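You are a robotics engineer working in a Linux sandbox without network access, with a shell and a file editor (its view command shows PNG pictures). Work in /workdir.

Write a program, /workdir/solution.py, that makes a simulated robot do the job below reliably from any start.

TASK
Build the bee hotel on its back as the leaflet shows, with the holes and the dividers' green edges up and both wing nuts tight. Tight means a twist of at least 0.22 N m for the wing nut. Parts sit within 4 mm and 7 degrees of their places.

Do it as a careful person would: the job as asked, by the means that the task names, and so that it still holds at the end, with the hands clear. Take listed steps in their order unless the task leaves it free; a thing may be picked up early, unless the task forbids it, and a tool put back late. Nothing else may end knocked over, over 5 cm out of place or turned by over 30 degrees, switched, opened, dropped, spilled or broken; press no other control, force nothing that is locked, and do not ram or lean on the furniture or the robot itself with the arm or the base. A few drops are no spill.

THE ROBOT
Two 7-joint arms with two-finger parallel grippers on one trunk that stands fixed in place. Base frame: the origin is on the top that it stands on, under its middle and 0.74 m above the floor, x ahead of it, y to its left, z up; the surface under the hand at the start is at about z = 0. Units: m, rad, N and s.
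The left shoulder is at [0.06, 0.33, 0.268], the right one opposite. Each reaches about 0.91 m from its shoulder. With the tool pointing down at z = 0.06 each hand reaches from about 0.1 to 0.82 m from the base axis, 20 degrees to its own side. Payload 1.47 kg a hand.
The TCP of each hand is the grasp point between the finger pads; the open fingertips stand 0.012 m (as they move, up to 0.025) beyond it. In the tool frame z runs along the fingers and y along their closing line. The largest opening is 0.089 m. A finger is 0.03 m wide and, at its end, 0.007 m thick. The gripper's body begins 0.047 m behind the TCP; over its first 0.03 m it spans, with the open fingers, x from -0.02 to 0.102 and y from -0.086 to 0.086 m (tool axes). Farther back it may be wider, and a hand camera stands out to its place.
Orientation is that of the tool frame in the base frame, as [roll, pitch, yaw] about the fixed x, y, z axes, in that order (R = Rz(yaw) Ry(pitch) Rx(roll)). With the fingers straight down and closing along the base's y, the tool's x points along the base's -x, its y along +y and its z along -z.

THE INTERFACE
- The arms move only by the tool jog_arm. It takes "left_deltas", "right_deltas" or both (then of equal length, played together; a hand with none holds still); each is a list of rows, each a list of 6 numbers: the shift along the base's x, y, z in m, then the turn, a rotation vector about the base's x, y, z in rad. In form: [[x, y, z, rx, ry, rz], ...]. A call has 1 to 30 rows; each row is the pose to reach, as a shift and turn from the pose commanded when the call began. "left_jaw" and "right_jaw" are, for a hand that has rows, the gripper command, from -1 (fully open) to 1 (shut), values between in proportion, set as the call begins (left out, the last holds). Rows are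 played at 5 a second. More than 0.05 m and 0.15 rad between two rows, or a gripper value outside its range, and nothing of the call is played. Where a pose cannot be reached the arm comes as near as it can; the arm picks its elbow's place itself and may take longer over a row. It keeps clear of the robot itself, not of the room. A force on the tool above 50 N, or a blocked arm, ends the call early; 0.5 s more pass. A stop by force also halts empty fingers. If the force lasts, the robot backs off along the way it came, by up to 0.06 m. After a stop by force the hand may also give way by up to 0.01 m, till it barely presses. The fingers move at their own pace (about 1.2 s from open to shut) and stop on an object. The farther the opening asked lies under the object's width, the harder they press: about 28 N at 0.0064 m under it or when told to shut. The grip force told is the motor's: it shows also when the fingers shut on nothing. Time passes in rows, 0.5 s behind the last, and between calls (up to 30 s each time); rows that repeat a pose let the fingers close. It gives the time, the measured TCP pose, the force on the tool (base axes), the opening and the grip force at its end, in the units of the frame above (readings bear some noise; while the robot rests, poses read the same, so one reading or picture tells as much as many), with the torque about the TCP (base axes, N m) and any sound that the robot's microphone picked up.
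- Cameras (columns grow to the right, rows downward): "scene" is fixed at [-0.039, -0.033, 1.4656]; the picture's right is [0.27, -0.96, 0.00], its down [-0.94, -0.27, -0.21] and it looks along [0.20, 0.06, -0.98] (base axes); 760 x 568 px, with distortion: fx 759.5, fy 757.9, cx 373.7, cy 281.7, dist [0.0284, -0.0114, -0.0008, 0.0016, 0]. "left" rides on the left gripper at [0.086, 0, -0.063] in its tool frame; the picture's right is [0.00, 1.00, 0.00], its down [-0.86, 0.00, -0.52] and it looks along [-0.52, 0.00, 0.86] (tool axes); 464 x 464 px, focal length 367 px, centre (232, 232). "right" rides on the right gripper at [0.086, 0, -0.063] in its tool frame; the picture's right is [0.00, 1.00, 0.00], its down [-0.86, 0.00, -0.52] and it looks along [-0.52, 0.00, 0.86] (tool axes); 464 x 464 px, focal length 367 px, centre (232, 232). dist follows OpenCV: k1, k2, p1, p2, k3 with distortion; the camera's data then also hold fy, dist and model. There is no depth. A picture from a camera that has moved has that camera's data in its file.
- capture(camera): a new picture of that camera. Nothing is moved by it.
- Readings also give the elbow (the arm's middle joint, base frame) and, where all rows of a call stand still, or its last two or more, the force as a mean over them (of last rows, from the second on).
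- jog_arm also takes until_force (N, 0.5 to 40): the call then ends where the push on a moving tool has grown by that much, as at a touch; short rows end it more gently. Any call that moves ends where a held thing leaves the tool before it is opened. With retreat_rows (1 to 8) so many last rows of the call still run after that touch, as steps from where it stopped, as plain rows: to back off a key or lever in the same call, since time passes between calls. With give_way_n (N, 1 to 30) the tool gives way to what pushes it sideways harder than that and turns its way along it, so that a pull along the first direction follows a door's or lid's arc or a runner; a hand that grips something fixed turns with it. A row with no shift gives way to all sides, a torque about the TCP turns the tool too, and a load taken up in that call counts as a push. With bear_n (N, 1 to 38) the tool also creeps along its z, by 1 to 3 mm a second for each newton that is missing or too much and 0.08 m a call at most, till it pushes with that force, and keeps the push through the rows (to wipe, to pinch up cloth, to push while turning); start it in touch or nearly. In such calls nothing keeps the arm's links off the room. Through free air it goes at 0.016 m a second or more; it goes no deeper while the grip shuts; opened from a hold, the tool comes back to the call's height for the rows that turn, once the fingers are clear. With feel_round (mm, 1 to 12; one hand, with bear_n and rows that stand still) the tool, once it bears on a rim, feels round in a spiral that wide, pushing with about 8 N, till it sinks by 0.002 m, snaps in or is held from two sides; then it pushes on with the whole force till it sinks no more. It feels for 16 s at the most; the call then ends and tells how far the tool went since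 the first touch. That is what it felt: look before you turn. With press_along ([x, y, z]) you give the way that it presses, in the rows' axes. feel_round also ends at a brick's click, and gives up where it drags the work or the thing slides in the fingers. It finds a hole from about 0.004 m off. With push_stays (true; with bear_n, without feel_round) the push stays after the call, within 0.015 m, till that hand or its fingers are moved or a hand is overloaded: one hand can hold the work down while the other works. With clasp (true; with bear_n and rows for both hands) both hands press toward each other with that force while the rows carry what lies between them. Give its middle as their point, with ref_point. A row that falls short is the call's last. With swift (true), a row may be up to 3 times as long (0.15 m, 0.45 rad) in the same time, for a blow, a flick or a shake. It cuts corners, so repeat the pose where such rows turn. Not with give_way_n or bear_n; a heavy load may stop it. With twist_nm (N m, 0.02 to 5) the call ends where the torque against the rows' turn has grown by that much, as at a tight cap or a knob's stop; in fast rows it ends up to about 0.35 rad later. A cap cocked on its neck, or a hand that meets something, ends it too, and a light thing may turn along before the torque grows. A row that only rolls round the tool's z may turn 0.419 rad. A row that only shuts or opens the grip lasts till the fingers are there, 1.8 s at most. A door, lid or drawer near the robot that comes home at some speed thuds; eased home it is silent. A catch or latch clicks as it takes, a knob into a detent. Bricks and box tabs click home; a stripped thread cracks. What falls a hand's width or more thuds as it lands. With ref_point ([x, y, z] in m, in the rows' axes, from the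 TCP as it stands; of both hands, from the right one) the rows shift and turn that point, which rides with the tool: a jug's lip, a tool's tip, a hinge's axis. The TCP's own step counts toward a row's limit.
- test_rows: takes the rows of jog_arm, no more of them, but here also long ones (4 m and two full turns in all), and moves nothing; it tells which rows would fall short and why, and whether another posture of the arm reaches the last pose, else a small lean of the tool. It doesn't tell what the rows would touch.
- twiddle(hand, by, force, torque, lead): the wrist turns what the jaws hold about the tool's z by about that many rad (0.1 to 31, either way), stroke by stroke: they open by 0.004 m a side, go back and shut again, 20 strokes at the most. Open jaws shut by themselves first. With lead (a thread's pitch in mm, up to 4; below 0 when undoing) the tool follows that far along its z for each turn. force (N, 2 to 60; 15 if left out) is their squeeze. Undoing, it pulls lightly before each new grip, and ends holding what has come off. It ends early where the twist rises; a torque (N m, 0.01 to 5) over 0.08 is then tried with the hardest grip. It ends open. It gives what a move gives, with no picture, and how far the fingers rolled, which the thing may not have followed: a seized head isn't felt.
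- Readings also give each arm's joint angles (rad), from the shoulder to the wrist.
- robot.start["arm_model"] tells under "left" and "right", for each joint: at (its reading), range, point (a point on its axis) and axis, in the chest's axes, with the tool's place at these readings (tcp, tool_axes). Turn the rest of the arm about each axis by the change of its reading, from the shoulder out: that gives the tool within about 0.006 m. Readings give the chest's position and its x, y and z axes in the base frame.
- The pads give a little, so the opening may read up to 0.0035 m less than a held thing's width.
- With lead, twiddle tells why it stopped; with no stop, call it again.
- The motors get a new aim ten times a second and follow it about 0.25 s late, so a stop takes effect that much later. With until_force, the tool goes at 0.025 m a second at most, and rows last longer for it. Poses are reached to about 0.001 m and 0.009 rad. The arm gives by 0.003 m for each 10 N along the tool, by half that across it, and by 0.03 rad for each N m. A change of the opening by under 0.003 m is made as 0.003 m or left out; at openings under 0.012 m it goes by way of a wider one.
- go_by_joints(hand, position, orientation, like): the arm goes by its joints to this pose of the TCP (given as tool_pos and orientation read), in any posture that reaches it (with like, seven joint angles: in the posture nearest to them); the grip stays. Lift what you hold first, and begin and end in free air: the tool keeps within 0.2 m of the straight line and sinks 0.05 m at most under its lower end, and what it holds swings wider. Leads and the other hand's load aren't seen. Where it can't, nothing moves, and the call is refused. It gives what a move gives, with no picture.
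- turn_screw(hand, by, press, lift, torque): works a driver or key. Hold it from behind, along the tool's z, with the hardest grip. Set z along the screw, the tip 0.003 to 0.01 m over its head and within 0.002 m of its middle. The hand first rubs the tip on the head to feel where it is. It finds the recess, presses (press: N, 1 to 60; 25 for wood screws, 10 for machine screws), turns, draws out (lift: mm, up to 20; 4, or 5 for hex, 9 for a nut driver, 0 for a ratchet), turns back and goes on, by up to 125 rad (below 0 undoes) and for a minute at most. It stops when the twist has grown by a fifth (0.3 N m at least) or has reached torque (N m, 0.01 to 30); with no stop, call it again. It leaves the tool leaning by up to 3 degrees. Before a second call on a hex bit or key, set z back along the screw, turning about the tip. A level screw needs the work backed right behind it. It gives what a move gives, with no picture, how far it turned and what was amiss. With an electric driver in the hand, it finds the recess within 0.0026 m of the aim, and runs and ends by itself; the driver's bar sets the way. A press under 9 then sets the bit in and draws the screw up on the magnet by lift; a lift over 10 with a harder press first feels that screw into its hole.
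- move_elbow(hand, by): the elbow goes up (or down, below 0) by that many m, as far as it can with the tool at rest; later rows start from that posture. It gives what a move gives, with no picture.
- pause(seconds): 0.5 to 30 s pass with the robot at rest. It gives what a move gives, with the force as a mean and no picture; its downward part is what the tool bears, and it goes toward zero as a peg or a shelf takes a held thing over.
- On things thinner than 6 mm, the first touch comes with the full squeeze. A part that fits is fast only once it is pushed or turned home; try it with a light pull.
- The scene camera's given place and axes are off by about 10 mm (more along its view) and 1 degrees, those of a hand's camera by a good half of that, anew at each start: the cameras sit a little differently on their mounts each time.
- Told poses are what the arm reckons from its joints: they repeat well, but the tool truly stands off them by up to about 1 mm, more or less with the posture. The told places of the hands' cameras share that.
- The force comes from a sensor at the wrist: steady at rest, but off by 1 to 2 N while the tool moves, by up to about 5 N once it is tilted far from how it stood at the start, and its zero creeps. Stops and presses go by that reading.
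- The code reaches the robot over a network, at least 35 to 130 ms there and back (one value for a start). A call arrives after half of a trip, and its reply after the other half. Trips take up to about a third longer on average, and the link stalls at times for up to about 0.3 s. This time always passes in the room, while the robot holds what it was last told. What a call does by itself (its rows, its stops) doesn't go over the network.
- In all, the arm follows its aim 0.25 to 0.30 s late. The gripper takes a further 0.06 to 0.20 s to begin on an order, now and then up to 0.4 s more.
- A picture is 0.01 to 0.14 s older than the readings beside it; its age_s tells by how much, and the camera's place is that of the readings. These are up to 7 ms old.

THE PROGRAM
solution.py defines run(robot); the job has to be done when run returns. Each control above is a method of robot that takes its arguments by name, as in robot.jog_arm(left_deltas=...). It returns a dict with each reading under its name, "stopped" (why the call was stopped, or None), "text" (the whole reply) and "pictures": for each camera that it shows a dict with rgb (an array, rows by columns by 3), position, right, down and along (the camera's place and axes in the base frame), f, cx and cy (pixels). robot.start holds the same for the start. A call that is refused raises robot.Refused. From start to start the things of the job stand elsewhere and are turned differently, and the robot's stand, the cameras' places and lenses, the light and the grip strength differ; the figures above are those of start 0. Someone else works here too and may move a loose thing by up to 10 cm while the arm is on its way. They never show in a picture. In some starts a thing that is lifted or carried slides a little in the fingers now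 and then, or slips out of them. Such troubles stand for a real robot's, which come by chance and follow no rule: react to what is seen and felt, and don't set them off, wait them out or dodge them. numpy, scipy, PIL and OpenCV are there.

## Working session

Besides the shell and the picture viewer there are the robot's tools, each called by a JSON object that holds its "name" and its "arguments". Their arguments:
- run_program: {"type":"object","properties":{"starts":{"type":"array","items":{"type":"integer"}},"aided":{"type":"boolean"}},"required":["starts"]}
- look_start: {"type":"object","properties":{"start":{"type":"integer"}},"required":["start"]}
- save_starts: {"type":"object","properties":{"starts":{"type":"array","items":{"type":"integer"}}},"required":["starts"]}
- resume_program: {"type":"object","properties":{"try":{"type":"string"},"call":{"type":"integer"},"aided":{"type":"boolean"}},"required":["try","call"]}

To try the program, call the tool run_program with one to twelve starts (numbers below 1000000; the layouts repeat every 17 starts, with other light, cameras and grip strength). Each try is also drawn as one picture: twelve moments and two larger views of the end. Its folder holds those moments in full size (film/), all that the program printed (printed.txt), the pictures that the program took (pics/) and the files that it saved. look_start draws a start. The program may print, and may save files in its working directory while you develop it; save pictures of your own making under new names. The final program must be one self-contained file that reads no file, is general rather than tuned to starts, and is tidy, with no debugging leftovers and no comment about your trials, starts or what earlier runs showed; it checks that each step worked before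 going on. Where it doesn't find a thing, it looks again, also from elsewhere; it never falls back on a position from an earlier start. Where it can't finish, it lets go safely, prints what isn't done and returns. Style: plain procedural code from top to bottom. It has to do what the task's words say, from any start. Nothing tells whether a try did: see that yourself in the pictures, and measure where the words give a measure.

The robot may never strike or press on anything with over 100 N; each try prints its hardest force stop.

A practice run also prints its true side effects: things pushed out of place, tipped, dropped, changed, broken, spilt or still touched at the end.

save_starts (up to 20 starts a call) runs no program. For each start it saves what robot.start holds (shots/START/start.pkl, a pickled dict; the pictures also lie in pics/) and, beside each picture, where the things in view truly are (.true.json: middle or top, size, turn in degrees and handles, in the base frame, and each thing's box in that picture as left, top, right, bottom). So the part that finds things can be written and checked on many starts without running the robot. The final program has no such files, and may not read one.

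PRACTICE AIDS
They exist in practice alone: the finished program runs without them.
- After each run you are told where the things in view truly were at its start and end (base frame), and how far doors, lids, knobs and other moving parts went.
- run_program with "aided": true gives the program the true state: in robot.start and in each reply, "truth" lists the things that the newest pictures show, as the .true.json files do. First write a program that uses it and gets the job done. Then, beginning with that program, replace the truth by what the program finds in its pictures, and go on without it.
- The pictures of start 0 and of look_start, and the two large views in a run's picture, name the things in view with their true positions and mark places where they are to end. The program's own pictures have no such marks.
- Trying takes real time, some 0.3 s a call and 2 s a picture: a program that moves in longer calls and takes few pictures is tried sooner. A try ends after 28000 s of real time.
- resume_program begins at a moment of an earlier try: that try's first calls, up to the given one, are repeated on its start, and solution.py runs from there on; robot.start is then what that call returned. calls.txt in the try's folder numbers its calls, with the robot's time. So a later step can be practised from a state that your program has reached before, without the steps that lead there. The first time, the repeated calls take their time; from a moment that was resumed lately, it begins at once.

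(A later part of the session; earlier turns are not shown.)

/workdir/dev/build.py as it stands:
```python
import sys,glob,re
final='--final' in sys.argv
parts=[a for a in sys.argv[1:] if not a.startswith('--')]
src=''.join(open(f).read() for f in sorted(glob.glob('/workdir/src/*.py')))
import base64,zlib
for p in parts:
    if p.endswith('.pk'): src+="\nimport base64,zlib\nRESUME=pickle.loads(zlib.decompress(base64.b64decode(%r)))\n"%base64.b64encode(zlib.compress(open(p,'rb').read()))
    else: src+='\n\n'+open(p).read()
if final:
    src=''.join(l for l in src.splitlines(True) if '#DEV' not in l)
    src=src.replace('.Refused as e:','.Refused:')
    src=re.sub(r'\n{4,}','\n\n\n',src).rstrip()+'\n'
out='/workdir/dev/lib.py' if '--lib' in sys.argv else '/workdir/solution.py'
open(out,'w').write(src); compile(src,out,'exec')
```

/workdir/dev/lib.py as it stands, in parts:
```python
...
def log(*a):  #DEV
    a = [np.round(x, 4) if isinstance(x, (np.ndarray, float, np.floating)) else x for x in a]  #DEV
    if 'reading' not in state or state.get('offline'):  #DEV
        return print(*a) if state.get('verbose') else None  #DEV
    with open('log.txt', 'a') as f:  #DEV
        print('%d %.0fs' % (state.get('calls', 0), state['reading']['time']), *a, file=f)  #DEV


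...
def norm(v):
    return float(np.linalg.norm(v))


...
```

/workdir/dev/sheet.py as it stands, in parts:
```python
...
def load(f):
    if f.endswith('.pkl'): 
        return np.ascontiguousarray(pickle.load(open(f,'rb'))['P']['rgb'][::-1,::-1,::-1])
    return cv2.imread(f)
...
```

{"name": "run_program", "arguments": {"starts": [1,2,3,4], "aided": true}}

```text
start 1: the program ran to its end; ended at 351 s after 318 calls; force stops 0; side effects: none; picture: runs/018_start1/film.png
truly, at the start (base frame, m): hotel case middle [0.353, 0.007, 0.053], turned -101.0 degrees; long divider middle [0.268, 0.3, 0.039], turned -90.0 degrees; short divider middle [0.192, 0.3, 0.039], turned -90.0 degrees; short divider middle [0.23, 0.3, 0.039], turned -90.0 degrees; drilled block middle [0.294, -0.214, 0.033], turned 20.0 degrees; drilled block middle [0.171, 0.084, 0.033], turned 130.0 degrees; drilled log middle [0.173, -0.223, 0.033], turned 126.0 degrees; drilled log middle [0.193, -0.377, 0.033], turned -101.0 degrees; cane bundle middle [0.412, -0.383, 0.033], turned 145.0 degrees; cane bundle middle [0.374, -0.248, 0.033], turned -110.0 degrees; mesh guard middle [0.497, 0.399, 0.01], turned -63.0 degrees; wing nut middle [0.076, 0.191, 0.008], turned -145.0 degrees; wing nut middle [0.164, 0.018, 0.008], turned -158.0 degrees; leaflet middle [0.593, 0.01, 0.133], turned -92.0 degrees
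truly, at the end (base frame, m): hotel case middle [0.353, 0.007, 0.053], turned -101.0 degrees; long divider middle [0.323, 0.014, 0.041], turned -101.0 degrees; short divider middle [0.192, 0.3, 0.039], turned -90.0 degrees; short divider middle [0.23, 0.3, 0.039], turned -90.0 degrees; drilled block middle [0.294, -0.214, 0.033], turned 20.0 degrees; drilled block middle [0.171, 0.084, 0.033], turned 130.0 degrees; drilled log middle [0.173, -0.223, 0.033], turned 126.0 degrees; drilled log middle [0.193, -0.377, 0.033], turned -101.0 degrees; cane bundle middle [0.412, -0.383, 0.033], turned 145.0 degrees; cane bundle middle [0.374, -0.248, 0.033], turned -110.0 degrees; mesh guard middle [0.497, 0.399, 0.01], turned -63.0 degrees; wing nut middle [0.076, 0.191, 0.008], turned -145.0 degrees; wing nut middle [0.164, 0.018, 0.008], turned -158.0 degrees; leaflet middle [0.593, 0.01, 0.133], turned -92.0 degrees
Not finished: the short divider could not be fitted

start 2: the program ran to its end; ended at 855 s after 578 calls; force stops 0; side effects: none; picture: runs/018_start2/film.png
truly, at the start (base frame, m): hotel case middle [0.361, -0.081, 0.053], turned -92.0 degrees; long divider middle [0.318, 0.15, 0.039], turned -90.0 degrees; short divider middle [0.242, 0.15, 0.039], turned -90.0 degrees; short divider middle [0.28, 0.15, 0.039], turned -90.0 degrees; drilled block middle [0.389, -0.519, 0.033], turned -117.0 degrees; drilled block middle [0.14, -0.427, 0.033], turned -59.0 degrees; drilled log middle [0.157, -0.05, 0.033], turned 64.0 degrees; drilled log middle [0.408, -0.37, 0.033], turned -149.0 degrees; cane bundle middle [0.2, -0.212, 0.033], turned 39.0 degrees; cane bundle middle [0.386, -0.263, 0.033], turned -154.0 degrees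; mesh guard middle [0.434, 0.265, 0.01], turned -87.0 degrees; wing nut middle [0.268, -0.251, 0.008], turned -88.0 degrees; wing nut middle [0.268, -0.346, 0.008], turned -96.0 degrees; leaflet middle [0.646, -0.059, 0.133], turned -89.0 degrees
truly, at the end (base frame, m): hotel case middle [0.358, -0.083, 0.053], turned -92.0 degrees; long divider middle [0.326, -0.081, 0.041], turned -92.0 degrees; short divider middle [0.327, -0.054, 0.041], turned -3.0 degrees; short divider middle [0.325, -0.11, 0.041], turned -2.0 degrees; drilled block middle [0.296, -0.137, 0.041], turned -2.0 degrees; drilled block middle [0.358, -0.027, 0.041], turned -3.0 degrees; drilled log middle [0.301, -0.023, 0.041], turned 28.0 degrees; drilled log middle [0.352, -0.138, 0.041], turned -88.0 degrees; cane bundle middle [0.354, -0.083, 0.041], turned 27.0 degrees; cane bundle middle [0.297, -0.08, 0.041], turned -157.0 degrees; mesh guard middle [0.326, -0.082, 0.086], turned -93.0 degrees; wing nut middle [0.322, -0.185, 0.106], turned 69.0 degrees; wing nut middle [0.331, 0.023, 0.106], turned 1.0 degrees

start 3: the program ran to its end; ended at 877 s after 568 calls; force stops 0; side effects: none; picture: runs/018_start3/film.png
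truly, at the start (base frame, m): hotel case middle [0.4, 0.068, 0.053], turned -82.0 degrees; long divider middle [0.318, 0.35, 0.039], turned -90.0 degrees; short divider middle [0.242, 0.35, 0.039], turned -90.0 degrees; short divider middle [0.28, 0.35, 0.039], turned -90.0 degrees; drilled block middle [0.236, 0.206, 0.033], turned 67.0 degrees; drilled block middle [0.135, -0.197, 0.033], turned 11.0 degrees; drilled log middle [0.238, 0.017, 0.033], turned 19.0 degrees; drilled log middle [0.477, -0.185, 0.033], turned -131.0 degrees; cane bundle middle [0.274, -0.23, 0.033], turned -175.0 degrees; cane bundle middle [0.544, -0.325, 0.033], turned -70.0 degrees; mesh guard middle [0.434, 0.517, 0.01], turned 94.0 degrees; wing nut middle [0.382, -0.34, 0.008], turned -129.0 degrees; wing nut middle [0.166, 0.109, 0.008], turned 109.0 degrees; leaflet middle [0.655, 0.2, 0.133], turned -88.0 degrees
truly, at the end (base frame, m): hotel case middle [0.399, 0.069, 0.053], turned -83.0 degrees; long divider middle [0.368, 0.065, 0.041], turned 97.0 degrees; short divider middle [0.372, 0.037, 0.041], turned 7.0 degrees; short divider middle [0.364, 0.092, 0.041], turned 7.0 degrees; drilled block middle [0.389, 0.123, 0.041], turned 98.0 degrees; drilled block middle [0.348, 0.005, 0.041], turned 7.0 degrees; drilled log middle [0.403, 0.013, 0.041], turned 32.0 degrees; drilled log middle [0.333, 0.117, 0.041], turned -78.0 degrees; cane bundle middle [0.339, 0.061, 0.041], turned -149.0 degrees; cane bundle middle [0.396, 0.068, 0.041], turned -17.0 degrees; mesh guard middle [0.369, 0.064, 0.086], turned -83.0 degrees; wing nut middle [0.382, -0.038, 0.106], turned 161.0 degrees; wing nut middle [0.355, 0.168, 0.106], turned -107.0 degrees

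start 4: the program ran to its end; ended at 481 s after 327 calls; force stops 0; side effects: none; picture: runs/018_start4/film.png
truly, at the start (base frame, m): hotel case middle [0.387, 0.114, 0.053], turned 158.0 degrees; long divider middle [0.318, 0.35, 0.039], turned -90.0 degrees; short divider middle [0.242, 0.35, 0.039], turned -90.0 degrees; short divider middle [0.28, 0.35, 0.039], turned -90.0 degrees; drilled block middle [0.231, -0.113, 0.033], turned 54.0 degrees; drilled block middle [0.457, -0.075, 0.033], turned -140.0 degrees; drilled log middle [0.407, -0.195, 0.033], turned 75.0 degrees; drilled log middle [0.169, -0.295, 0.033], turned -24.0 degrees; cane bundle middle [0.389, -0.369, 0.033], turned -137.0 degrees; cane bundle middle [0.498, -0.281, 0.033], turned 142.0 degrees; mesh guard middle [0.496, 0.403, 0.01], turned -98.0 degrees; wing nut middle [0.258, -0.269, 0.008], turned 48.0 degrees; wing nut middle [0.159, 0.037, 0.008], turned -101.0 degrees; leaflet middle [0.648, 0.051, 0.133], turned -90.0 degrees
truly, at the end (base frame, m): hotel case middle [0.387, 0.114, 0.053], turned 158.0 degrees; long divider middle [0.399, 0.143, 0.041], turned 158.0 degrees; short divider middle [0.424, 0.133, 0.041], turned -112.0 degrees; short divider middle [0.373, 0.153, 0.041], turned -112.0 degrees; drilled block middle [0.439, 0.096, 0.041], turned 68.0 degrees; drilled block middle [0.356, 0.19, 0.041], turned -112.0 degrees; drilled log middle [0.461, 0.148, 0.041], turned 103.0 degrees; drilled log middle [0.336, 0.14, 0.041], turned -77.0 degrees; cane bundle middle [0.387, 0.117, 0.041], turned -87.0 degrees; cane bundle middle [0.409, 0.168, 0.041], turned -143.0 degrees; mesh guard middle [0.496, 0.403, 0.01], turned -98.0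 degrees; wing nut middle [0.258, -0.269, 0.008], turned 48.0 degrees; wing nut middle [0.159, 0.037, 0.008], turned -101.0 degrees; leaflet middle [0.648, 0.051, 0.133], turned -90.0 degrees
Not finished: the guard could not be fitted
```

```bash
cd /workdir; for r in runs/018_*; do echo == $r; grep -E "TROUBLE|trouble|stop:|fell short|no route|refused|tight at|stock" $r/log.txt | grep -v "as much as was asked" | cut -c1-200; done
```

```text
== runs/018_start1
60 75s stock [('leaflet', [0.493, 0.014]), ('case', [0.322, 0.013]), ('guard', [0.498, 0.398]), ('long divider', [0.268, 0.299]), ('block', [0.294, -0.214]), ('log', [0.194, -0.377]), ('log', [0.173, 
122 170s TROUBLE the short divider cannot be reached
161 204s TROUBLE the short divider cannot be reached
200 242s TROUBLE the short divider cannot be reached
239 275s TROUBLE the short divider cannot be reached
278 312s TROUBLE the short divider cannot be reached
317 349s TROUBLE the short divider cannot be reached
== runs/018_start2
60 78s stock [('leaflet', [0.546, -0.055]), ('case', [0.33, -0.08]), ('guard', [0.434, 0.264]), ('long divider', [0.318, 0.149]), ('block', [0.141, -0.428]), ('block', [0.39, -0.519]), ('log', [0.408,
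415 612s    stop: stopped in row 7 (left hand): the torque grew by the amount asked; the commanded pose is now the measured one
426 623s tight at 98.2466 TRUE [-1.4  0.3 -2.7] yaw 1.0 tilt 0
450 640s    fell short [-0.      0.0011  0.0692] [ 0.0036 -0.002  -0.0038] [-1.759, -1.157, 2.623, 0.386, 0.473, 1.639, -2.042]
557 832s    stop: stopped in row 2 (left hand): the torque grew by the amount asked; the commanded pose is now the measured one
573 847s tight at 96.0218 TRUE [ 0.4  0.4 -0.5] yaw 0.8 tilt 0
== runs/018_start3
60 78s stock [('leaflet', [0.556, 0.195]), ('case', [0.369, 0.064]), ('guard', [0.434, 0.517]), ('long divider', [0.319, 0.35]), ('cane bundle', [0.273, -0.23]), ('lying nut', [0.382, -0.34]), ('log',
423 658s    stop: stopped in row 22 (right hand): the torque grew by the amount asked; the commanded pose is now the measured on
436 671s tight at 95.6324 TRUE [-0.9  0.1 -0.1] yaw 0.8 tilt 0
550 856s    stop: stopped in row 9 (right hand): the torque grew by the amount asked; the commanded pose is now the measured one
563 868s tight at 96.2325 TRUE [ 1.3  0.5 -0.7] yaw 0.2 tilt 0
== runs/018_start4
60 80s stock [('leaflet', [0.548, 0.051]), ('case', [0.398, 0.142]), ('guard', [0.496, 0.401]), ('long divider', [0.319, 0.348]), ('log', [0.169, -0.295]), ('cane bundle', [0.389, -0.369]), ('cane bun
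285 430s TROUBLE the guard is not where it was
293 440s TROUBLE the guard is not where it was
301 449s TROUBLE the guard is not where it was
309 459s TROUBLE the guard is not where it was
317 468s TROUBLE the guard is not where it was
325 478s TROUBLE the guard is not where it was
```

```bash
cd /workdir && sed -n '/checkpoint 1$/,/TROUBLE/p' runs/018_start1/log.txt | cut -c1-190 | head -30; echo; sed -n '/checkpoint 9$/,$p' runs/018_start4/log.txt | cut -c1-190 | head -12; echo; sed -n '/checkpoint 10$/,$p' runs/018_start2/log.txt | grep -v -E "stroke|seen" | cut -c1-190 | head -60
```

```text
83 131s checkpoint 1
87 138s    test: [0.1927 0.2711 0.0779] (row 24: the arm would meet the other arm; short by 0.019 m and 0.052 rad; no clear posture reaches the last pose from here; it do
88 138s    test: [0.1927 0.276  0.0774] (row 23: the arm would meet the other arm; short by 0.033 m and 0.087 rad; no clear posture reaches the last pose from here; it do
89 138s    test: [0.1927 0.2711 0.0779] (row 14: the arm would meet the robot's body; short by 0.03 m and 0.0 rad; another posture of the arm reaches the last pose)
90 138s    test: [0.1927 0.2796 0.0764] (row 23: the arm would meet the other arm; short by 0.072 m and 0.192 rad; no clear posture reaches the last pose from here; it do
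91 138s    test: [0.1927 0.3271 0.0779] (row 18: the arm would meet the robot's body; short by 0.004 m and 0.017 rad; no clear posture reaches the last pose from here; it
92 138s    test: [0.1927 0.3186 0.0764] (row 24: the arm would meet the robot's body; short by 0.031 m and 0.0 rad; no clear posture reaches the last pose from here; it d
93 138s    test: [0.1927 0.3222 0.0774] (row 18: the arm would meet the robot's body; short by 0.011 m and 0.07 rad; no clear posture reaches the last pose from here; it 
94 138s    test: [0.1927 0.3222 0.0774] (row 24: the arm would meet the other arm; short by 0.033 m and 0.017 rad; no clear posture reaches the last pose from here; it do
95 138s    test: [0.1927 0.3271 0.0779] (row 24: the arm would meet the other arm; short by 0.076 m and 0.035 rad; no clear posture reaches the last pose from here)
96 138s    test: [0.1927 0.276  0.0774] (row 11: the arm would meet the robot's body; short by 0.025 m and 0.035 rad; no clear posture reaches the last pose from here; it
98 141s    test: [0.1927 0.2711 0.0779] (row 14: the arm would meet the other arm; short by 0.013 m and 0.035 rad; no clear posture reaches the last pose from here; it do
99 141s    test: [0.1927 0.276  0.0774] (row 14: the arm would meet the other arm; short by 0.022 m and 0.052 rad; no clear posture reaches the last pose from here; it do
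103 147s    test: [0.1927 0.2711 0.0779] (row 17: joint 2, 4 at its end (1 is at the shoulder); short by 0.015 m and 0.0 rad; another posture of the arm reaches the last p
107 152s    test: [0.1927 0.2796 0.0764] (row 15: the arm would meet the other arm; short by 0.037 m and 0.105 rad; no clear posture reaches the last pose from here; it do
111 159s    test: [0.1927 0.3271 0.0779] (row 13: the arm would meet the robot's body; short by 0.021 m and 0.122 rad; no clear posture reaches the last pose from here; it
112 159s    test: [0.1927 0.3186 0.0764] (row 16: the arm would meet the robot's body; short by 0.027 m and 0.0 rad; no clear posture reaches the last pose from here; it d
113 159s    test: [0.1927 0.3222 0.0774] (row 13: the arm would meet the robot's body; short by 0.006 m and 0.035 rad; no clear posture reaches the last pose from here; it
117 165s    test: [0.1927 0.3222 0.0774] (row 15: the arm would meet the other arm; short by 0.028 m and 0.07 rad; no clear posture reaches the last pose from here; it doe
118 165s    test: [0.1927 0.3271 0.0779] (row 14: the arm would meet the other arm; short by 0.006 m and 0.017 rad; no clear posture reaches the last pose from here)
122 170s    test: [0.1927 0.276  0.0774] (row 12: the arm would meet the robot's body; short by 0.005 m and 0.035 rad; no clear posture reaches the last pose from here; it
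122 170s TROUBLE the short divider cannot be reached

279 420s checkpoint 9
284 430s pick guard left cost 0.5469 at [0.4964 0.4009] lean 0.0
285 430s      seen guard 0.8486 0.7489 [0.4957 0.402 ] 1.4272
285 430s TROUBLE the guard is not where it was
290 436s      seen guard 0.8732 0.9784 [0.4955 0.402 ] 1.4271
292 440s pick guard left cost 0.1465 at [0.4955 0.402 ] lean 0.0
293 440s      seen guard 0.8454 0.7692 [0.4957 0.4018] 1.4272
293 440s TROUBLE the guard is not where it was
298 446s      seen guard 0.8816 0.961 [0.4954 0.4022] 1.4271
300 449s pick guard left cost 0.1464 at [0.4954 0.4022] lean 0.0
301 449s      seen guard 0.8452 0.7598 [0.4956 0.4021] 1.4271
301 449s TROUBLE the guard is not where it was

304 433s checkpoint 10
306 436s pick lying nut left cost 0.5167 at [ 0.2683 -0.2511] lean 0.0
310 439s    near 0.032 1.0 [-0.1129 -0.1632] 0.0018 TRUE [ 1.1 -0.9  0. ] yaw -0.3 tilt 90
312 442s    near 0 0.8571 [ 0.1779 -0.5031] -0.0027 TRUE [ 1.6 -0.7  0. ] yaw -0.2 tilt 90
314 445s    width 0.0375 force [-0.2  0.   0. ]
316 447s    in hand 1.0 [-0.8  0.   0.9] [ 0.   0.4 -0.4] width 0.0375 TRUE [ 0.3 -0.8  1.2] yaw 0.3 tilt 90
319 454s    elbow [0.0729, 0.3741, 0.5621]
319 454s stand at [0.48 0.4 ] 0.09 [-2.375, 0.183, 2.248, 2.248, -0.171, 1.014, -1.264]
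320 457s    tilted [-2.936, -1.028, 2.126, 2.087, 1.583, 2.049, -2.89] [0.3288, 0.3192, 0.396]
321 460s    stop: stopped in row 10 (left hand): the force on the tool changed by as much as was asked; the commanded pose now l
321 460s    set down [ 0.2445 -0.3175  0.2099] [ 0.7 -1.2  0.4]
324 467s    elbow [0.0819, 0.3171, 0.565]
326 468s pick standing nut left cost 0.196 at [0.48 0.4 ] lean 0.0
330 471s    near 0.032 0.965 [0.0776 0.2814] 0.0 TRUE [ 0.7  0.9 -0.5] yaw -0.0 tilt 0
332 474s    near 0 0.9068 [ 0.1036 -0.2784] 0.0028 TRUE [ 0.5  1.2 -0.5] yaw -0.2 tilt 0
334 477s    width 0.0375 force [-0.5 -0.1  0. ]
337 484s nut on 0.104 cost -0.8229
338 484s    in hand 0.8758 [ 0.1  0.  -0. ] [-0.   0.7  0.1] width 0.0375 TRUE [-0.7 -0.8 -0.8] yaw 0.1 tilt 1
338 484s    case 0.7193 [1.8108 0.2759] 0.1887 TRUE [1.  1.3 0.5] yaw -0.4 tilt 0
340 485s    in hand 0.8884 [ 0.  0. -0.] [-0.  -0.1 -0. ] width 0.0375 TRUE [ 0.1  0.1 -0.9] yaw 0.6 tilt 1
340 485s    case 0.8273 [-0.6283  0.5131] -0.061 TRUE [0.4 0.7 0.5] yaw -0.3 tilt 0
342 486s    in hand 0.9003 [-0.  0.  0.] [-0.   0.1  0. ] width 0.0375 TRUE [-0.5 -0.5 -1.1] yaw 0.6 tilt 1
342 486s    case 0.8694 [-0.2624 -0.0525] -0.0706 TRUE [0.5 0.4 0.5] yaw -0.2 tilt 0
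344 488s    in hand 0.9353 [0. 0. 0.] [-0.  -0.1  0.1] width 0.0375 TRUE [-0.7  0.1 -1.1] yaw 0.7 tilt 1
344 488s    case 0.813 [0.545  0.0934] 0.1356 TRUE [0.4 0.9 0.5] yaw -0.4 tilt 0
346 492s    stop: stopped in row 11 (left hand): the force on the tool changed by as much as was asked; the commanded pose now l
346 492s    touch [-0.0057  0.182  -5.0172] [-0.1  0.1  0.6]
348 496s    first turn [ 0.2943  0.682  -6.1172] [-1.   3.3  1.2] 0.03 0.0375
349 498s    pull [ 0.2943  0.282  -5.9172] [ 0.2  1.6 -6.8] 0.0375
351 500s checkpoint 10
415 612s    stop: stopped in row 7 (left hand): the torque grew by the amount asked; the commanded pose is now the measured one
424 621s       proof [0.13, 0.19, 0.27, 0.25, 0.22, 0.31, 0.31, 0.34, 0.42]
426 623s tight at 98.2466 TRUE [-1.4  0.3 -2.7] yaw 1.0 tilt 0
428 624s    case 0.8121 [0.2083 0.0779] -0.7367 TRUE [0.3 0.5 0.5] yaw 0.4 tilt 0
428 624s checkpoint 10
430 628s pick lying nut left cost 1.611 at [ 0.267  -0.3453] lean 0.0
434 630s    near 0.032 1.0 [-0.2736 -0.006 ] 0.0006 TRUE [-0.5  0.3  0. ] yaw -0.4 tilt 90
436 634s    near 0 1.0 [0.1237 0.3954] 0.0025 TRUE [-0.9  0.4  0. ] yaw -0.5 tilt 90
438 636s    width 0.0375 force [-0.2  0.4  0.9]
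440 638s    in hand 0.6766 [ 0.3  0.1 -0.7] [0.  1.7 1.5] width 0.0375 TRUE [-0.4  0.3 -0. ] yaw 0.8 tilt 90
441 638s    test: [0.4766 0.4083 0.0273] (row 2: the arm is stretched; short by 0.011 m and 0.0 rad; another posture of the arm reaches the last pose)
442 638s    test: [0.4164 0.4082 0.0273] (row 2: the arm is stretched; short by 0.011 m and 0.0 rad; another posture of the arm reaches the last pose)
443 638s    test: [0.4778 0.3487 0.0273] (row 2: the arm is stretched; short by 0.011 m and 0.0 rad; another posture of the arm reaches the last pose)
444 638s    test: [0.4755 0.4678 0.0273] (row 2: the arm is stretched; short by 0.011 m and 0.0 rad; another posture of the arm reaches the last pose)
445 638s    test: [0.4178 0.3487 0.0273] (row 2: the arm is stretched; short by 0.011 m and 0.0 rad; another posture of the arm reaches the last pose)
446 638s    test: [0.4152 0.4676 0.0273] (row 2: the arm is stretched; short by 0.011 m and 0.0 rad; another posture of the arm reaches the last pose)
447 638s    test: [0.3561 0.4081 0.0273] (row 2: the arm is stretched; short by 0.011 m and 0.0 rad; another posture of the arm reaches the last pose)
448 638s    test: [0.3578 0.3487 0.0273] (row 2: the arm is stretched; short by 0.011 m and 0.0 rad; another posture of the arm reaches the last pose)
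449 638s    test: [0.3547 0.4673 0.0273] (row 2: the arm is stretched; short by 0.011 m and 0.0 rad; another posture of the arm reaches the last pose)
450 640s    fell short [-0.      0.0011  0.0692] [ 0.0036 -0.002  -0.0038] [-1.759, -1.157, 2.623, 0.386, 0.473, 1.639, -2.042]
453 648s stand at [0.48 0.4 ] 0.09 [0.342, -0.126, -0.496, 2.246, -0.068, 1.011, -1.344]
454 652s    tilted [-0.145, 0.738, -0.592, 2.1, 1.344, 1.682, -2.859] [0.283, 0.392, 0.4549]
455 654s    stop: stopped in row 10 (left hand): the force on the tool changed by as much as was asked; the commanded pose now l
455 654s    set down [-0.0355  0.4575 -0.2438] [ 0.7 -0.9  0.4]
459 661s pick standing nut left cost 0.196 at [0.48 0.4 ] lean 0.0
462 666s pick standing nut left cost 0.2335 at [0.4787 0.4017] lean 0.0
465 672s pick standing nut left cost 0.1973 at [0.4785 0.4024] lean 0.0
469 675s    near 0.032 0.9844 [-0.0137 -0.1466] 0.0053 TRUE [ 0.3  0.7 -0.5] yaw -0.4 tilt 0
471 678s    near 0 0.9282 [-0.0153 -0.0122] -0.0015 TRUE [ 0.3  0.7 -0.5] yaw -0.3 tilt 0
473 681s    width 0.0375 force [-0.4  0.   0.1]
```

```bash
cd /workdir && cat > dev/layouts.py <<'E'
import json,glob,numpy as np
def layout(s):
    out=[]
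    for f in sorted(glob.glob(f'/workdir/shots/{s}/pics/*.true.json'),key=lambda f:'scene' not in f):
        d=json.load(open(f)); d=d if isinstance(d,list) else d.get('things',d)
        for t in d:
            if not any(k['name']==t['name'] and np.linalg.norm(np.subtract(k['centre'],t['centre']))<0.01 for k in out): out.append(t)
    return out
if __name__=='__main__':
  for s in range(17):
    L=layout(s); txt=[]
    for t in L:
        c=np.array(t['centre'][:2]); r=min(np.linalg.norm(c-(0.06,y)) for y in (0.33,-0.33))
        if 'case' in t['name'] or r<0.215 or np.linalg.norm(c)<0.19: txt.append('%s(%.2f,%.2f|%d r%.2f)'%(t['name'].split()[-1],*c,t['yaw'],r))
    print(s,len(L),' '.join(txt))
E
python3 dev/layouts.py; python3 - <<'E'
import pickle,numpy as np
d=pickle.load(open('/workdir/shots/0/start.pkl','rb'))
for h in ('left','right'):
    m=d['arm_model'][h]
    print(h, m if len(str(m))<1500 else str(m)[:1500])
E
```

```text
0 13 case(0.41,0.05|-87 r0.45) divider(0.24,0.35|-90 r0.18) log(0.25,-0.28|-4 r0.20)
1 14 case(0.35,0.01|-101 r0.44) divider(0.27,0.30|-90 r0.21) divider(0.19,0.30|-90 r0.14) divider(0.23,0.30|-90 r0.17) log(0.17,-0.22|126 r0.16) log(0.19,-0.38|-101 r0.14) nut(0.08,0.19|-145 r0.14) nut(0.16,0.02|-158 r0.33)
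2 14 case(0.36,-0.08|-92 r0.39) block(0.14,-0.43|-59 r0.13) log(0.16,-0.05|64 r0.30) bundle(0.20,-0.21|39 r0.18) nut(0.27,-0.35|-96 r0.21)
3 14 case(0.40,0.07|-82 r0.43) divider(0.24,0.35|-90 r0.18) block(0.14,-0.20|11 r0.15)
4 14 case(0.39,0.11|158 r0.39) divider(0.24,0.35|-90 r0.18) log(0.17,-0.29|-24 r0.11) nut(0.26,-0.27|48 r0.21) nut(0.16,0.04|-101 r0.31)
5 14 case(0.28,0.13|-171 r0.30) divider(0.24,0.35|-90 r0.18) block(0.12,-0.10|147 r0.24) nut(0.23,-0.36|43 r0.18)
6 14 case(0.22,0.06|-13 r0.31) divider(0.24,0.35|-90 r0.18) bundle(0.23,-0.27|-102 r0.18) nut(0.13,-0.12|-38 r0.22)
7 13 case(0.24,0.04|115 r0.34) divider(0.24,0.30|-90 r0.18)
8 14 case(0.33,0.15|-72 r0.32) divider(0.19,0.40|-90 r0.15) divider(0.23,0.40|-90 r0.18) bundle(0.19,-0.16|-120 r0.21) nut(0.11,0.18|88 r0.16) nut(0.09,0.10|135 r0.23)
9 14 case(0.42,0.01|-93 r0.48) divider(0.24,0.25|-90 r0.20) log(0.10,-0.05|161 r0.28)
10 14 case(0.39,0.02|-87 r0.45) divider(0.24,0.25|-90 r0.20) block(0.21,-0.34|-161 r0.15)
11 14 case(0.38,0.12|-89 r0.39) divider(0.24,0.35|-90 r0.18) log(0.15,-0.11|17 r0.23) nut(0.19,0.17|-36 r0.21)
12 14 case(0.41,0.11|-77 r0.41) divider(0.24,0.35|-90 r0.18) block(0.21,0.20|104 r0.20) nut(0.13,-0.04|-19 r0.30) nut(0.17,-0.22|-123 r0.16)
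13 14 case(0.35,0.06|-89 r0.40) divider(0.24,0.30|-90 r0.18) log(0.12,-0.16|-58 r0.18) bundle(0.26,-0.38|-38 r0.21) nut(0.16,-0.02|41 r0.32)
14 13 case(0.38,-0.10|75 r0.39) bundle(0.20,-0.23|99 r0.17)
15 14 case(0.31,0.04|-176 r0.38) divider(0.27,0.30|-90 r0.21) divider(0.19,0.30|-90 r0.14) divider(0.23,0.30|-90 r0.17) block(0.23,-0.35|57 r0.17) log(0.14,-0.16|180 r0.19) nut(0.11,0.09|160 r0.25)
16 14 case(0.23,-0.04|-58 r0.33) divider(0.24,0.25|-90 r0.20) block(0.17,-0.26|50 r0.13)
left {'at': [0.73199, -0.30212, 0.08779, 1.92772, 0.02635, 1.51146, -2.32495], 'range': [[-3.05433, 3.05433], [-2.02458, 2.05949], [-3.05433, 3.05433], [-0.05236, 3.15905], [-3.05433, 3.05433], [-1.65806, 3.10669], [-3.05433, 3.05433]], 'point': [[0.06, 0.33, 0.0], [0.06, 0.33, 0.0], [-0.0048, 0.3883, 0.2798], [0.0292, 0.3515, 0.2953], [0.2654, 0.0982, 0.3535], [0.2654, 0.0982, 0.3535], [0.3178, 0.0427, 0.2568]], 'axis': [[0.0, 0.0, -1.0], [0.6684, 0.7438, 0.0], [0.2213, -0.1988, -0.9547], [0.7281, 0.685, 0.0261], [-0.6852, 0.7262, 0.0559], [0.7273, 0.6863, -0.0003], [-0.0021, 0.0027, 1.0]], 'slides': [False, False, False, False, False, False, False], 'tcp': [0.3181, 0.0423, 0.107], 'tool_axes': [[-1.0, -0.0023, -0.0021], [-0.0023, 1.0, -0.0027], [0.0021, -0.0027, -1.0]]}
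right {'at': [1.09415, -0.6833, -0.61889, 2.19248, -0.37525, 1.53711, -2.53928], 'range': [[-3.05433, 3.05433], [-2.02458, 2.05949], [-3.05433, 3.05433], [-0.05236, 3.15905], [-3.05433, 3.05433], [-1.65806, 3.10669], [-3.05433, 3.05433]], 'point': [[0.06, -0.33, 0.0], [0.06, -0.33, 0.0], [-0.0249, -0.4944, 0.2272], [0.0174, -0.4789, 0.2542], [0.3175, -0.3069, 0.3148], [0.3175, -0.3069, 0.3148], [0.3801, -0.2638, 0.2178]], 'axis': [[0.0, 0.0, 1.0], [-0.8885, 0.4588, 0.0], [-0.2897, -0.561, 0.7755], [-0.5173, 0.7735, 0.3663], [0.8233, 0.5666, -0.0336], [-0.5669, 0.8238, 0.0], [0.0001, 0.0, -1.0]], 'slides': [False, False, False, False, False, False, False], 'tcp': [0.3801, -0.2638, 0.068], 'tool_axes': [[-1.0, -0.0004, -0.0001], [-0.0004, 1.0, 0.0], [0.0001, 0.0, -1.0]]}
```

```bash
cd /workdir && cat > dev/sum.py <<'E'
import sys,re,glob
import numpy as np
for r in sorted(sum([glob.glob(f'/workdir/runs/{a}*') for a in sys.argv[1:]],[])):
    print('==',r.split('/')[-1]); last=''; tests=0
    try: L=open(r+'/log.txt').read().splitlines()
    except: continue
    for l in L:
        w=l.split()
        if len(w)<3: continue
        if w[2]=='pick': last=' '.join(w[3:6])
        show=False
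        if 'test:' in l: tests+=1
        m=re.search(r'in hand (\S+) \[(.*?)\] \[(.*?)\]',l)
        if m:
            s=float(m[1]); d=np.array(m[2].split(),float); a=np.array(m[3].split(),float)
            show= s<0.58 or abs(d).max()>1.6 or abs(a).max()>2.5
        m=re.search(r'near \S+ (\S+) \[(.*?)\]',l)
        if m: show= float(m[1])<0.5 or abs(np.array(m[2].split(),float)).max()>2
        m=re.search(r'   case (\S+) \[(.*?)\]',l)
        if m: show= float(m[1])<0.55 or abs(np.array(m[2].split(),float)).max()>3
        m=re.search(r'sits \D+ (\S+) \[(.*?)\]',l)
        if m: show= float(m[1])<0.65 or abs(np.array(m[2].split(),float)).max()>2.5
        m=re.search(r'short by (\S+) force',l)
        if m: show= float(m[1])>1.5
        m=re.search(r'TRUE \[(.*?)\]',l)
        if m and 'stroke' not in l and 'sits' not in l and abs(np.array(m[1].split(),float)).max()>2.2: show=True
        if re.search('TROUBLE|trouble|fell short|no route|refused|NOTE',l): show=True
        if 'stop:' in l and 'as was asked' not in l and 'torque grew' not in l: show=True
        if show: print('  ',last[:12],'|',re.sub(r'\s+',' ',l)[:170])
    print('   failed tests',tests,'; last:',L[-1][:80])
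E
python3 dev/sum.py 018_start2 018_start3 018_start4 | grep -v "guard is not"; grep -E "^4(59|6[0-6]) " runs/018_start2/log.txt | cut -c1-150
```

```text
== 018_start2
   short divide | 101 159s down: short by 61.5354 force [-0.3 0. -0.3]
   block right  | 171 256s near 0 0.6873 [-0.9809 -1.8032] -0.0079 TRUE [-0.6 3.4 0.5] yaw 1.5 tilt 0
   standing nut | 426 623s tight at 98.2466 TRUE [-1.4 0.3 -2.7] yaw 1.0 tilt 0
   lying nut le | 450 640s fell short [-0. 0.0011 0.0692] [ 0.0036 -0.002 -0.0038] [-1.759, -1.157, 2.623, 0.386, 0.473, 1.639, -2.042]
   failed tests 9 ; last: 575 848s checkpoint 10
== 018_start3
   short divide | 102 169s down: short by 32.4399 force [ 0.2 0.2 -0.2]
   failed tests 2 ; last: 565 870s checkpoint 10
== 018_start4
   long divider | 75 131s in hand 0.9707 [-0.5 0.1 6.2] [-0. -0.1 0. ] width 0.0061 TRUE [0.5 0.9 1.4] yaw 0.1 tilt 0
   short divide | 125 206s in hand 0.9199 [-1.1 0.1 -2.9] [ 0. -2.2 -0. ] width 0.0061 TRUE [-0.2 -0.2 -1.5] yaw 0.2 tilt 0
   short divide | 127 208s in hand 0.8777 [0.6 0. 2.7] [-0. 2.8 -0. ] width 0.0061 TRUE [0.2 0.4 0.1] yaw 0.1 tilt 2
   block left c | 173 271s in hand 0.8099 [-1.2 0.1 1.8] [ 0. 0.9 -0.2] width 0.0471 TRUE [0.2 1.1 0.3] yaw -0.4 tilt 0
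   cane bundle  | 270 407s in hand 0.9934 [ 0.1 -0. 4.1] [-0. 0. 3.1] width 0.0464 TRUE [-0.3 -0.6 0. ] yaw 0.3 tilt 0
459 661s pick standing nut left cost 0.196 at [0.48 0.4 ] lean 0.0
460 661s      seen standing nut 0.9385 0.8125 [0.4787 0.4017] 0.1268
462 666s pick standing nut left cost 0.2335 at [0.4787 0.4017] lean 0.0
463 666s      seen standing nut 0.9335 0.9688 [0.4785 0.4024] 0.3373
465 672s pick standing nut left cost 0.1973 at [0.4785 0.4024] lean 0.0
466 672s      seen standing nut 0.9178 0.9688 [0.4787 0.4014] 0.3333
```

```bash
cd /workdir && grep -E "^(9[3-9]|10[0-9]|11[0-2]) " runs/018_start2/log.txt | cut -c1-150; echo; grep -E "^(9[3-9]|10[0-9]|11[0-2]) " runs/018_start3/log.txt | cut -c1-150; echo;  grep -E "^(16[4-9]|17[0-9]|18[0-4]) " runs/018_start2/log.txt | cut -c1-150; python3 dev/build.py --lib; python3 dev/tools.py 018_start2 3 1.1 99 169 171 440 460 463
```

```text
93 147s    width 0.006 force [-0.4  0.1  0. ]
96 154s put short divider cost 0.0919 [-0.028  0.   ]
97 154s    in hand 0.8764 [ 0.8 -0.  -0.7] [-0.   0.6  0.1] width 0.006 TRUE [-1.  -0.3 -0.6] yaw -0.2 tilt 0
97 154s    case 0.8195 [ 0.196  -0.3619] -0.1083 TRUE [0.7 0.4 0.5] yaw 0.6 tilt 0
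99 155s    in hand 0.9192 [ 1.  -0.  -0.3] [ 0.  -0.2  0. ] width 0.006 TRUE [-2.1  0.6 -1.1] yaw -0.1 tilt 0
99 155s    case 0.8772 [-0.0495  0.2171] 0.0169 TRUE [0.5 0.4 0.5] yaw 0.6 tilt 0
101 159s    stop: stopped in row 10 (left hand): the force on the tool changed by as much as was asked; the commanded pose now l
101 159s    down: short by 61.5354 force [-0.3  0.  -0.3]
104 161s put short divider cost 0.0919 [-0.028  0.   ]
105 161s    in hand 0.8615 [-0.8  0.   0.2] [ 0.  0. -0.] width 0.006 TRUE [-1.6 -0.  -0.3] yaw 0.4 tilt 0
105 161s    case 0.8446 [-0.4722 -1.6764] 0.2224 TRUE [ 1.1 -0.3  0.5] yaw 0.4 tilt 0
107 163s    in hand 0.9125 [ 0.7 -0.  -0.3] [ 0. -0.  0.] width 0.006 TRUE [-2.1  0.2 -0.9] yaw 0.4 tilt 0
107 163s    case 0.8774 [0.1526 0.4528] -0.0079 TRUE [ 0.7 -0.1  0.5] yaw 0.4 tilt 0
109 170s    stop: stopped in row 27 (left hand): the force on the tool changed by as much as was asked; the commanded pose now l
109 170s    down: short by 1.2568 force [ 0.6 -0.1  0.6]

94 156s    width 0.0059 force [ 0.2 -0.1  0. ]
97 162s put short divider cost 0.0744 [-0.028  0.   ]
98 162s    in hand 0.8495 [ 0.  -0.1 -0.1] [-0.   0.3  0.1] width 0.0059 TRUE [-1.2 -0.4 -0.7] yaw -0.1 tilt 0
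98 162s    case 0.815 [-0.201  -0.5346] -0.1128 TRUE [ 0.7 -0.4  0.5] yaw -0.2 tilt 0
100 164s    in hand 0.9099 [ 0.  0. -0.] [-0.  0. -0.] width 0.0059 TRUE [-0.3 -0.7 -0.7] yaw -0.2 tilt 0
100 164s    case 0.8719 [-0.1638  0.1103] 0.1206 TRUE [ 0.6 -0.7  0.5] yaw -0.3 tilt 0
102 169s    stop: stopped in row 17 (left hand): the force on the tool changed by as much as was asked; the commanded pose now l
102 169s    down: short by 32.4399 force [ 0.2  0.2 -0.2]
105 172s put short divider cost 0.0741 [-0.028  0.   ]
106 172s    in hand 0.8539 [-0.1 -0.  -0.1] [-0.   0.5  0. ] width 0.0059 TRUE [-0.8 -0.4 -0.2] yaw 0.3 tilt 0
106 172s    case 0.8626 [ 0.4528 -0.0518] -0.1225 TRUE [ 0.6 -0.2  0.5] yaw -0.2 tilt 0
108 174s    in hand 0.9219 [ 0.   0.  -0.1] [ 0.   0.1 -0. ] width 0.0059 TRUE [-1.  -0.6  0.1] yaw -0.2 tilt 0
108 174s    case 0.8591 [-0.2779  0.1022] 0.0519 TRUE [ 0.5 -0.5  0.5] yaw -0.2 tilt 0
110 181s    down: short by 0.8251 force [-0.2  0.5  3. ]

165 251s pick block right cost 1.0006 at [ 0.1406 -0.4276] lean 0.5
166 251s      seen block 0.8892 0.9015 [ 0.1404 -0.4282] 0.5335
169 253s    near 0.032 0.7731 [ 0.0182 -0.1941] -0.0109 TRUE [-0.5  1.3  0.5] yaw 1.1 tilt 0
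171 256s    near 0 0.6873 [-0.9809 -1.8032] -0.0079 TRUE [-0.6  3.4  0.5] yaw 1.5 tilt 0
173 259s    width 0.0471 force [-0.4 -0.3  0.2]
176 266s put block cost 0.2602 [-0.056  0.028]
177 266s    in hand 0.99 [-1.1 -0.1  1.3] [-0.   0.1  0.4] width 0.0471 TRUE [ 0.6 -0.6  0.4] yaw 1.0 tilt 0
177 266s    case 0.6055 [0.0554 0.4685] -0.0092 TRUE [0.1 0.1 0.5] yaw -0.3 tilt 0
179 268s    in hand 0.9897 [-0. -0.  0.] [-0. -0.  0.] width 0.0471 TRUE [ 0.7 -0.8  0.8] yaw 0.4 tilt 0
179 268s    case 0.5851 [-0.0594 -0.3673] -0.2389 TRUE [0.5 0.2 0.5] yaw -0.1 tilt 0
181 274s    down: short by -0.1984 force [-0.5 -0.1  0. ]
```

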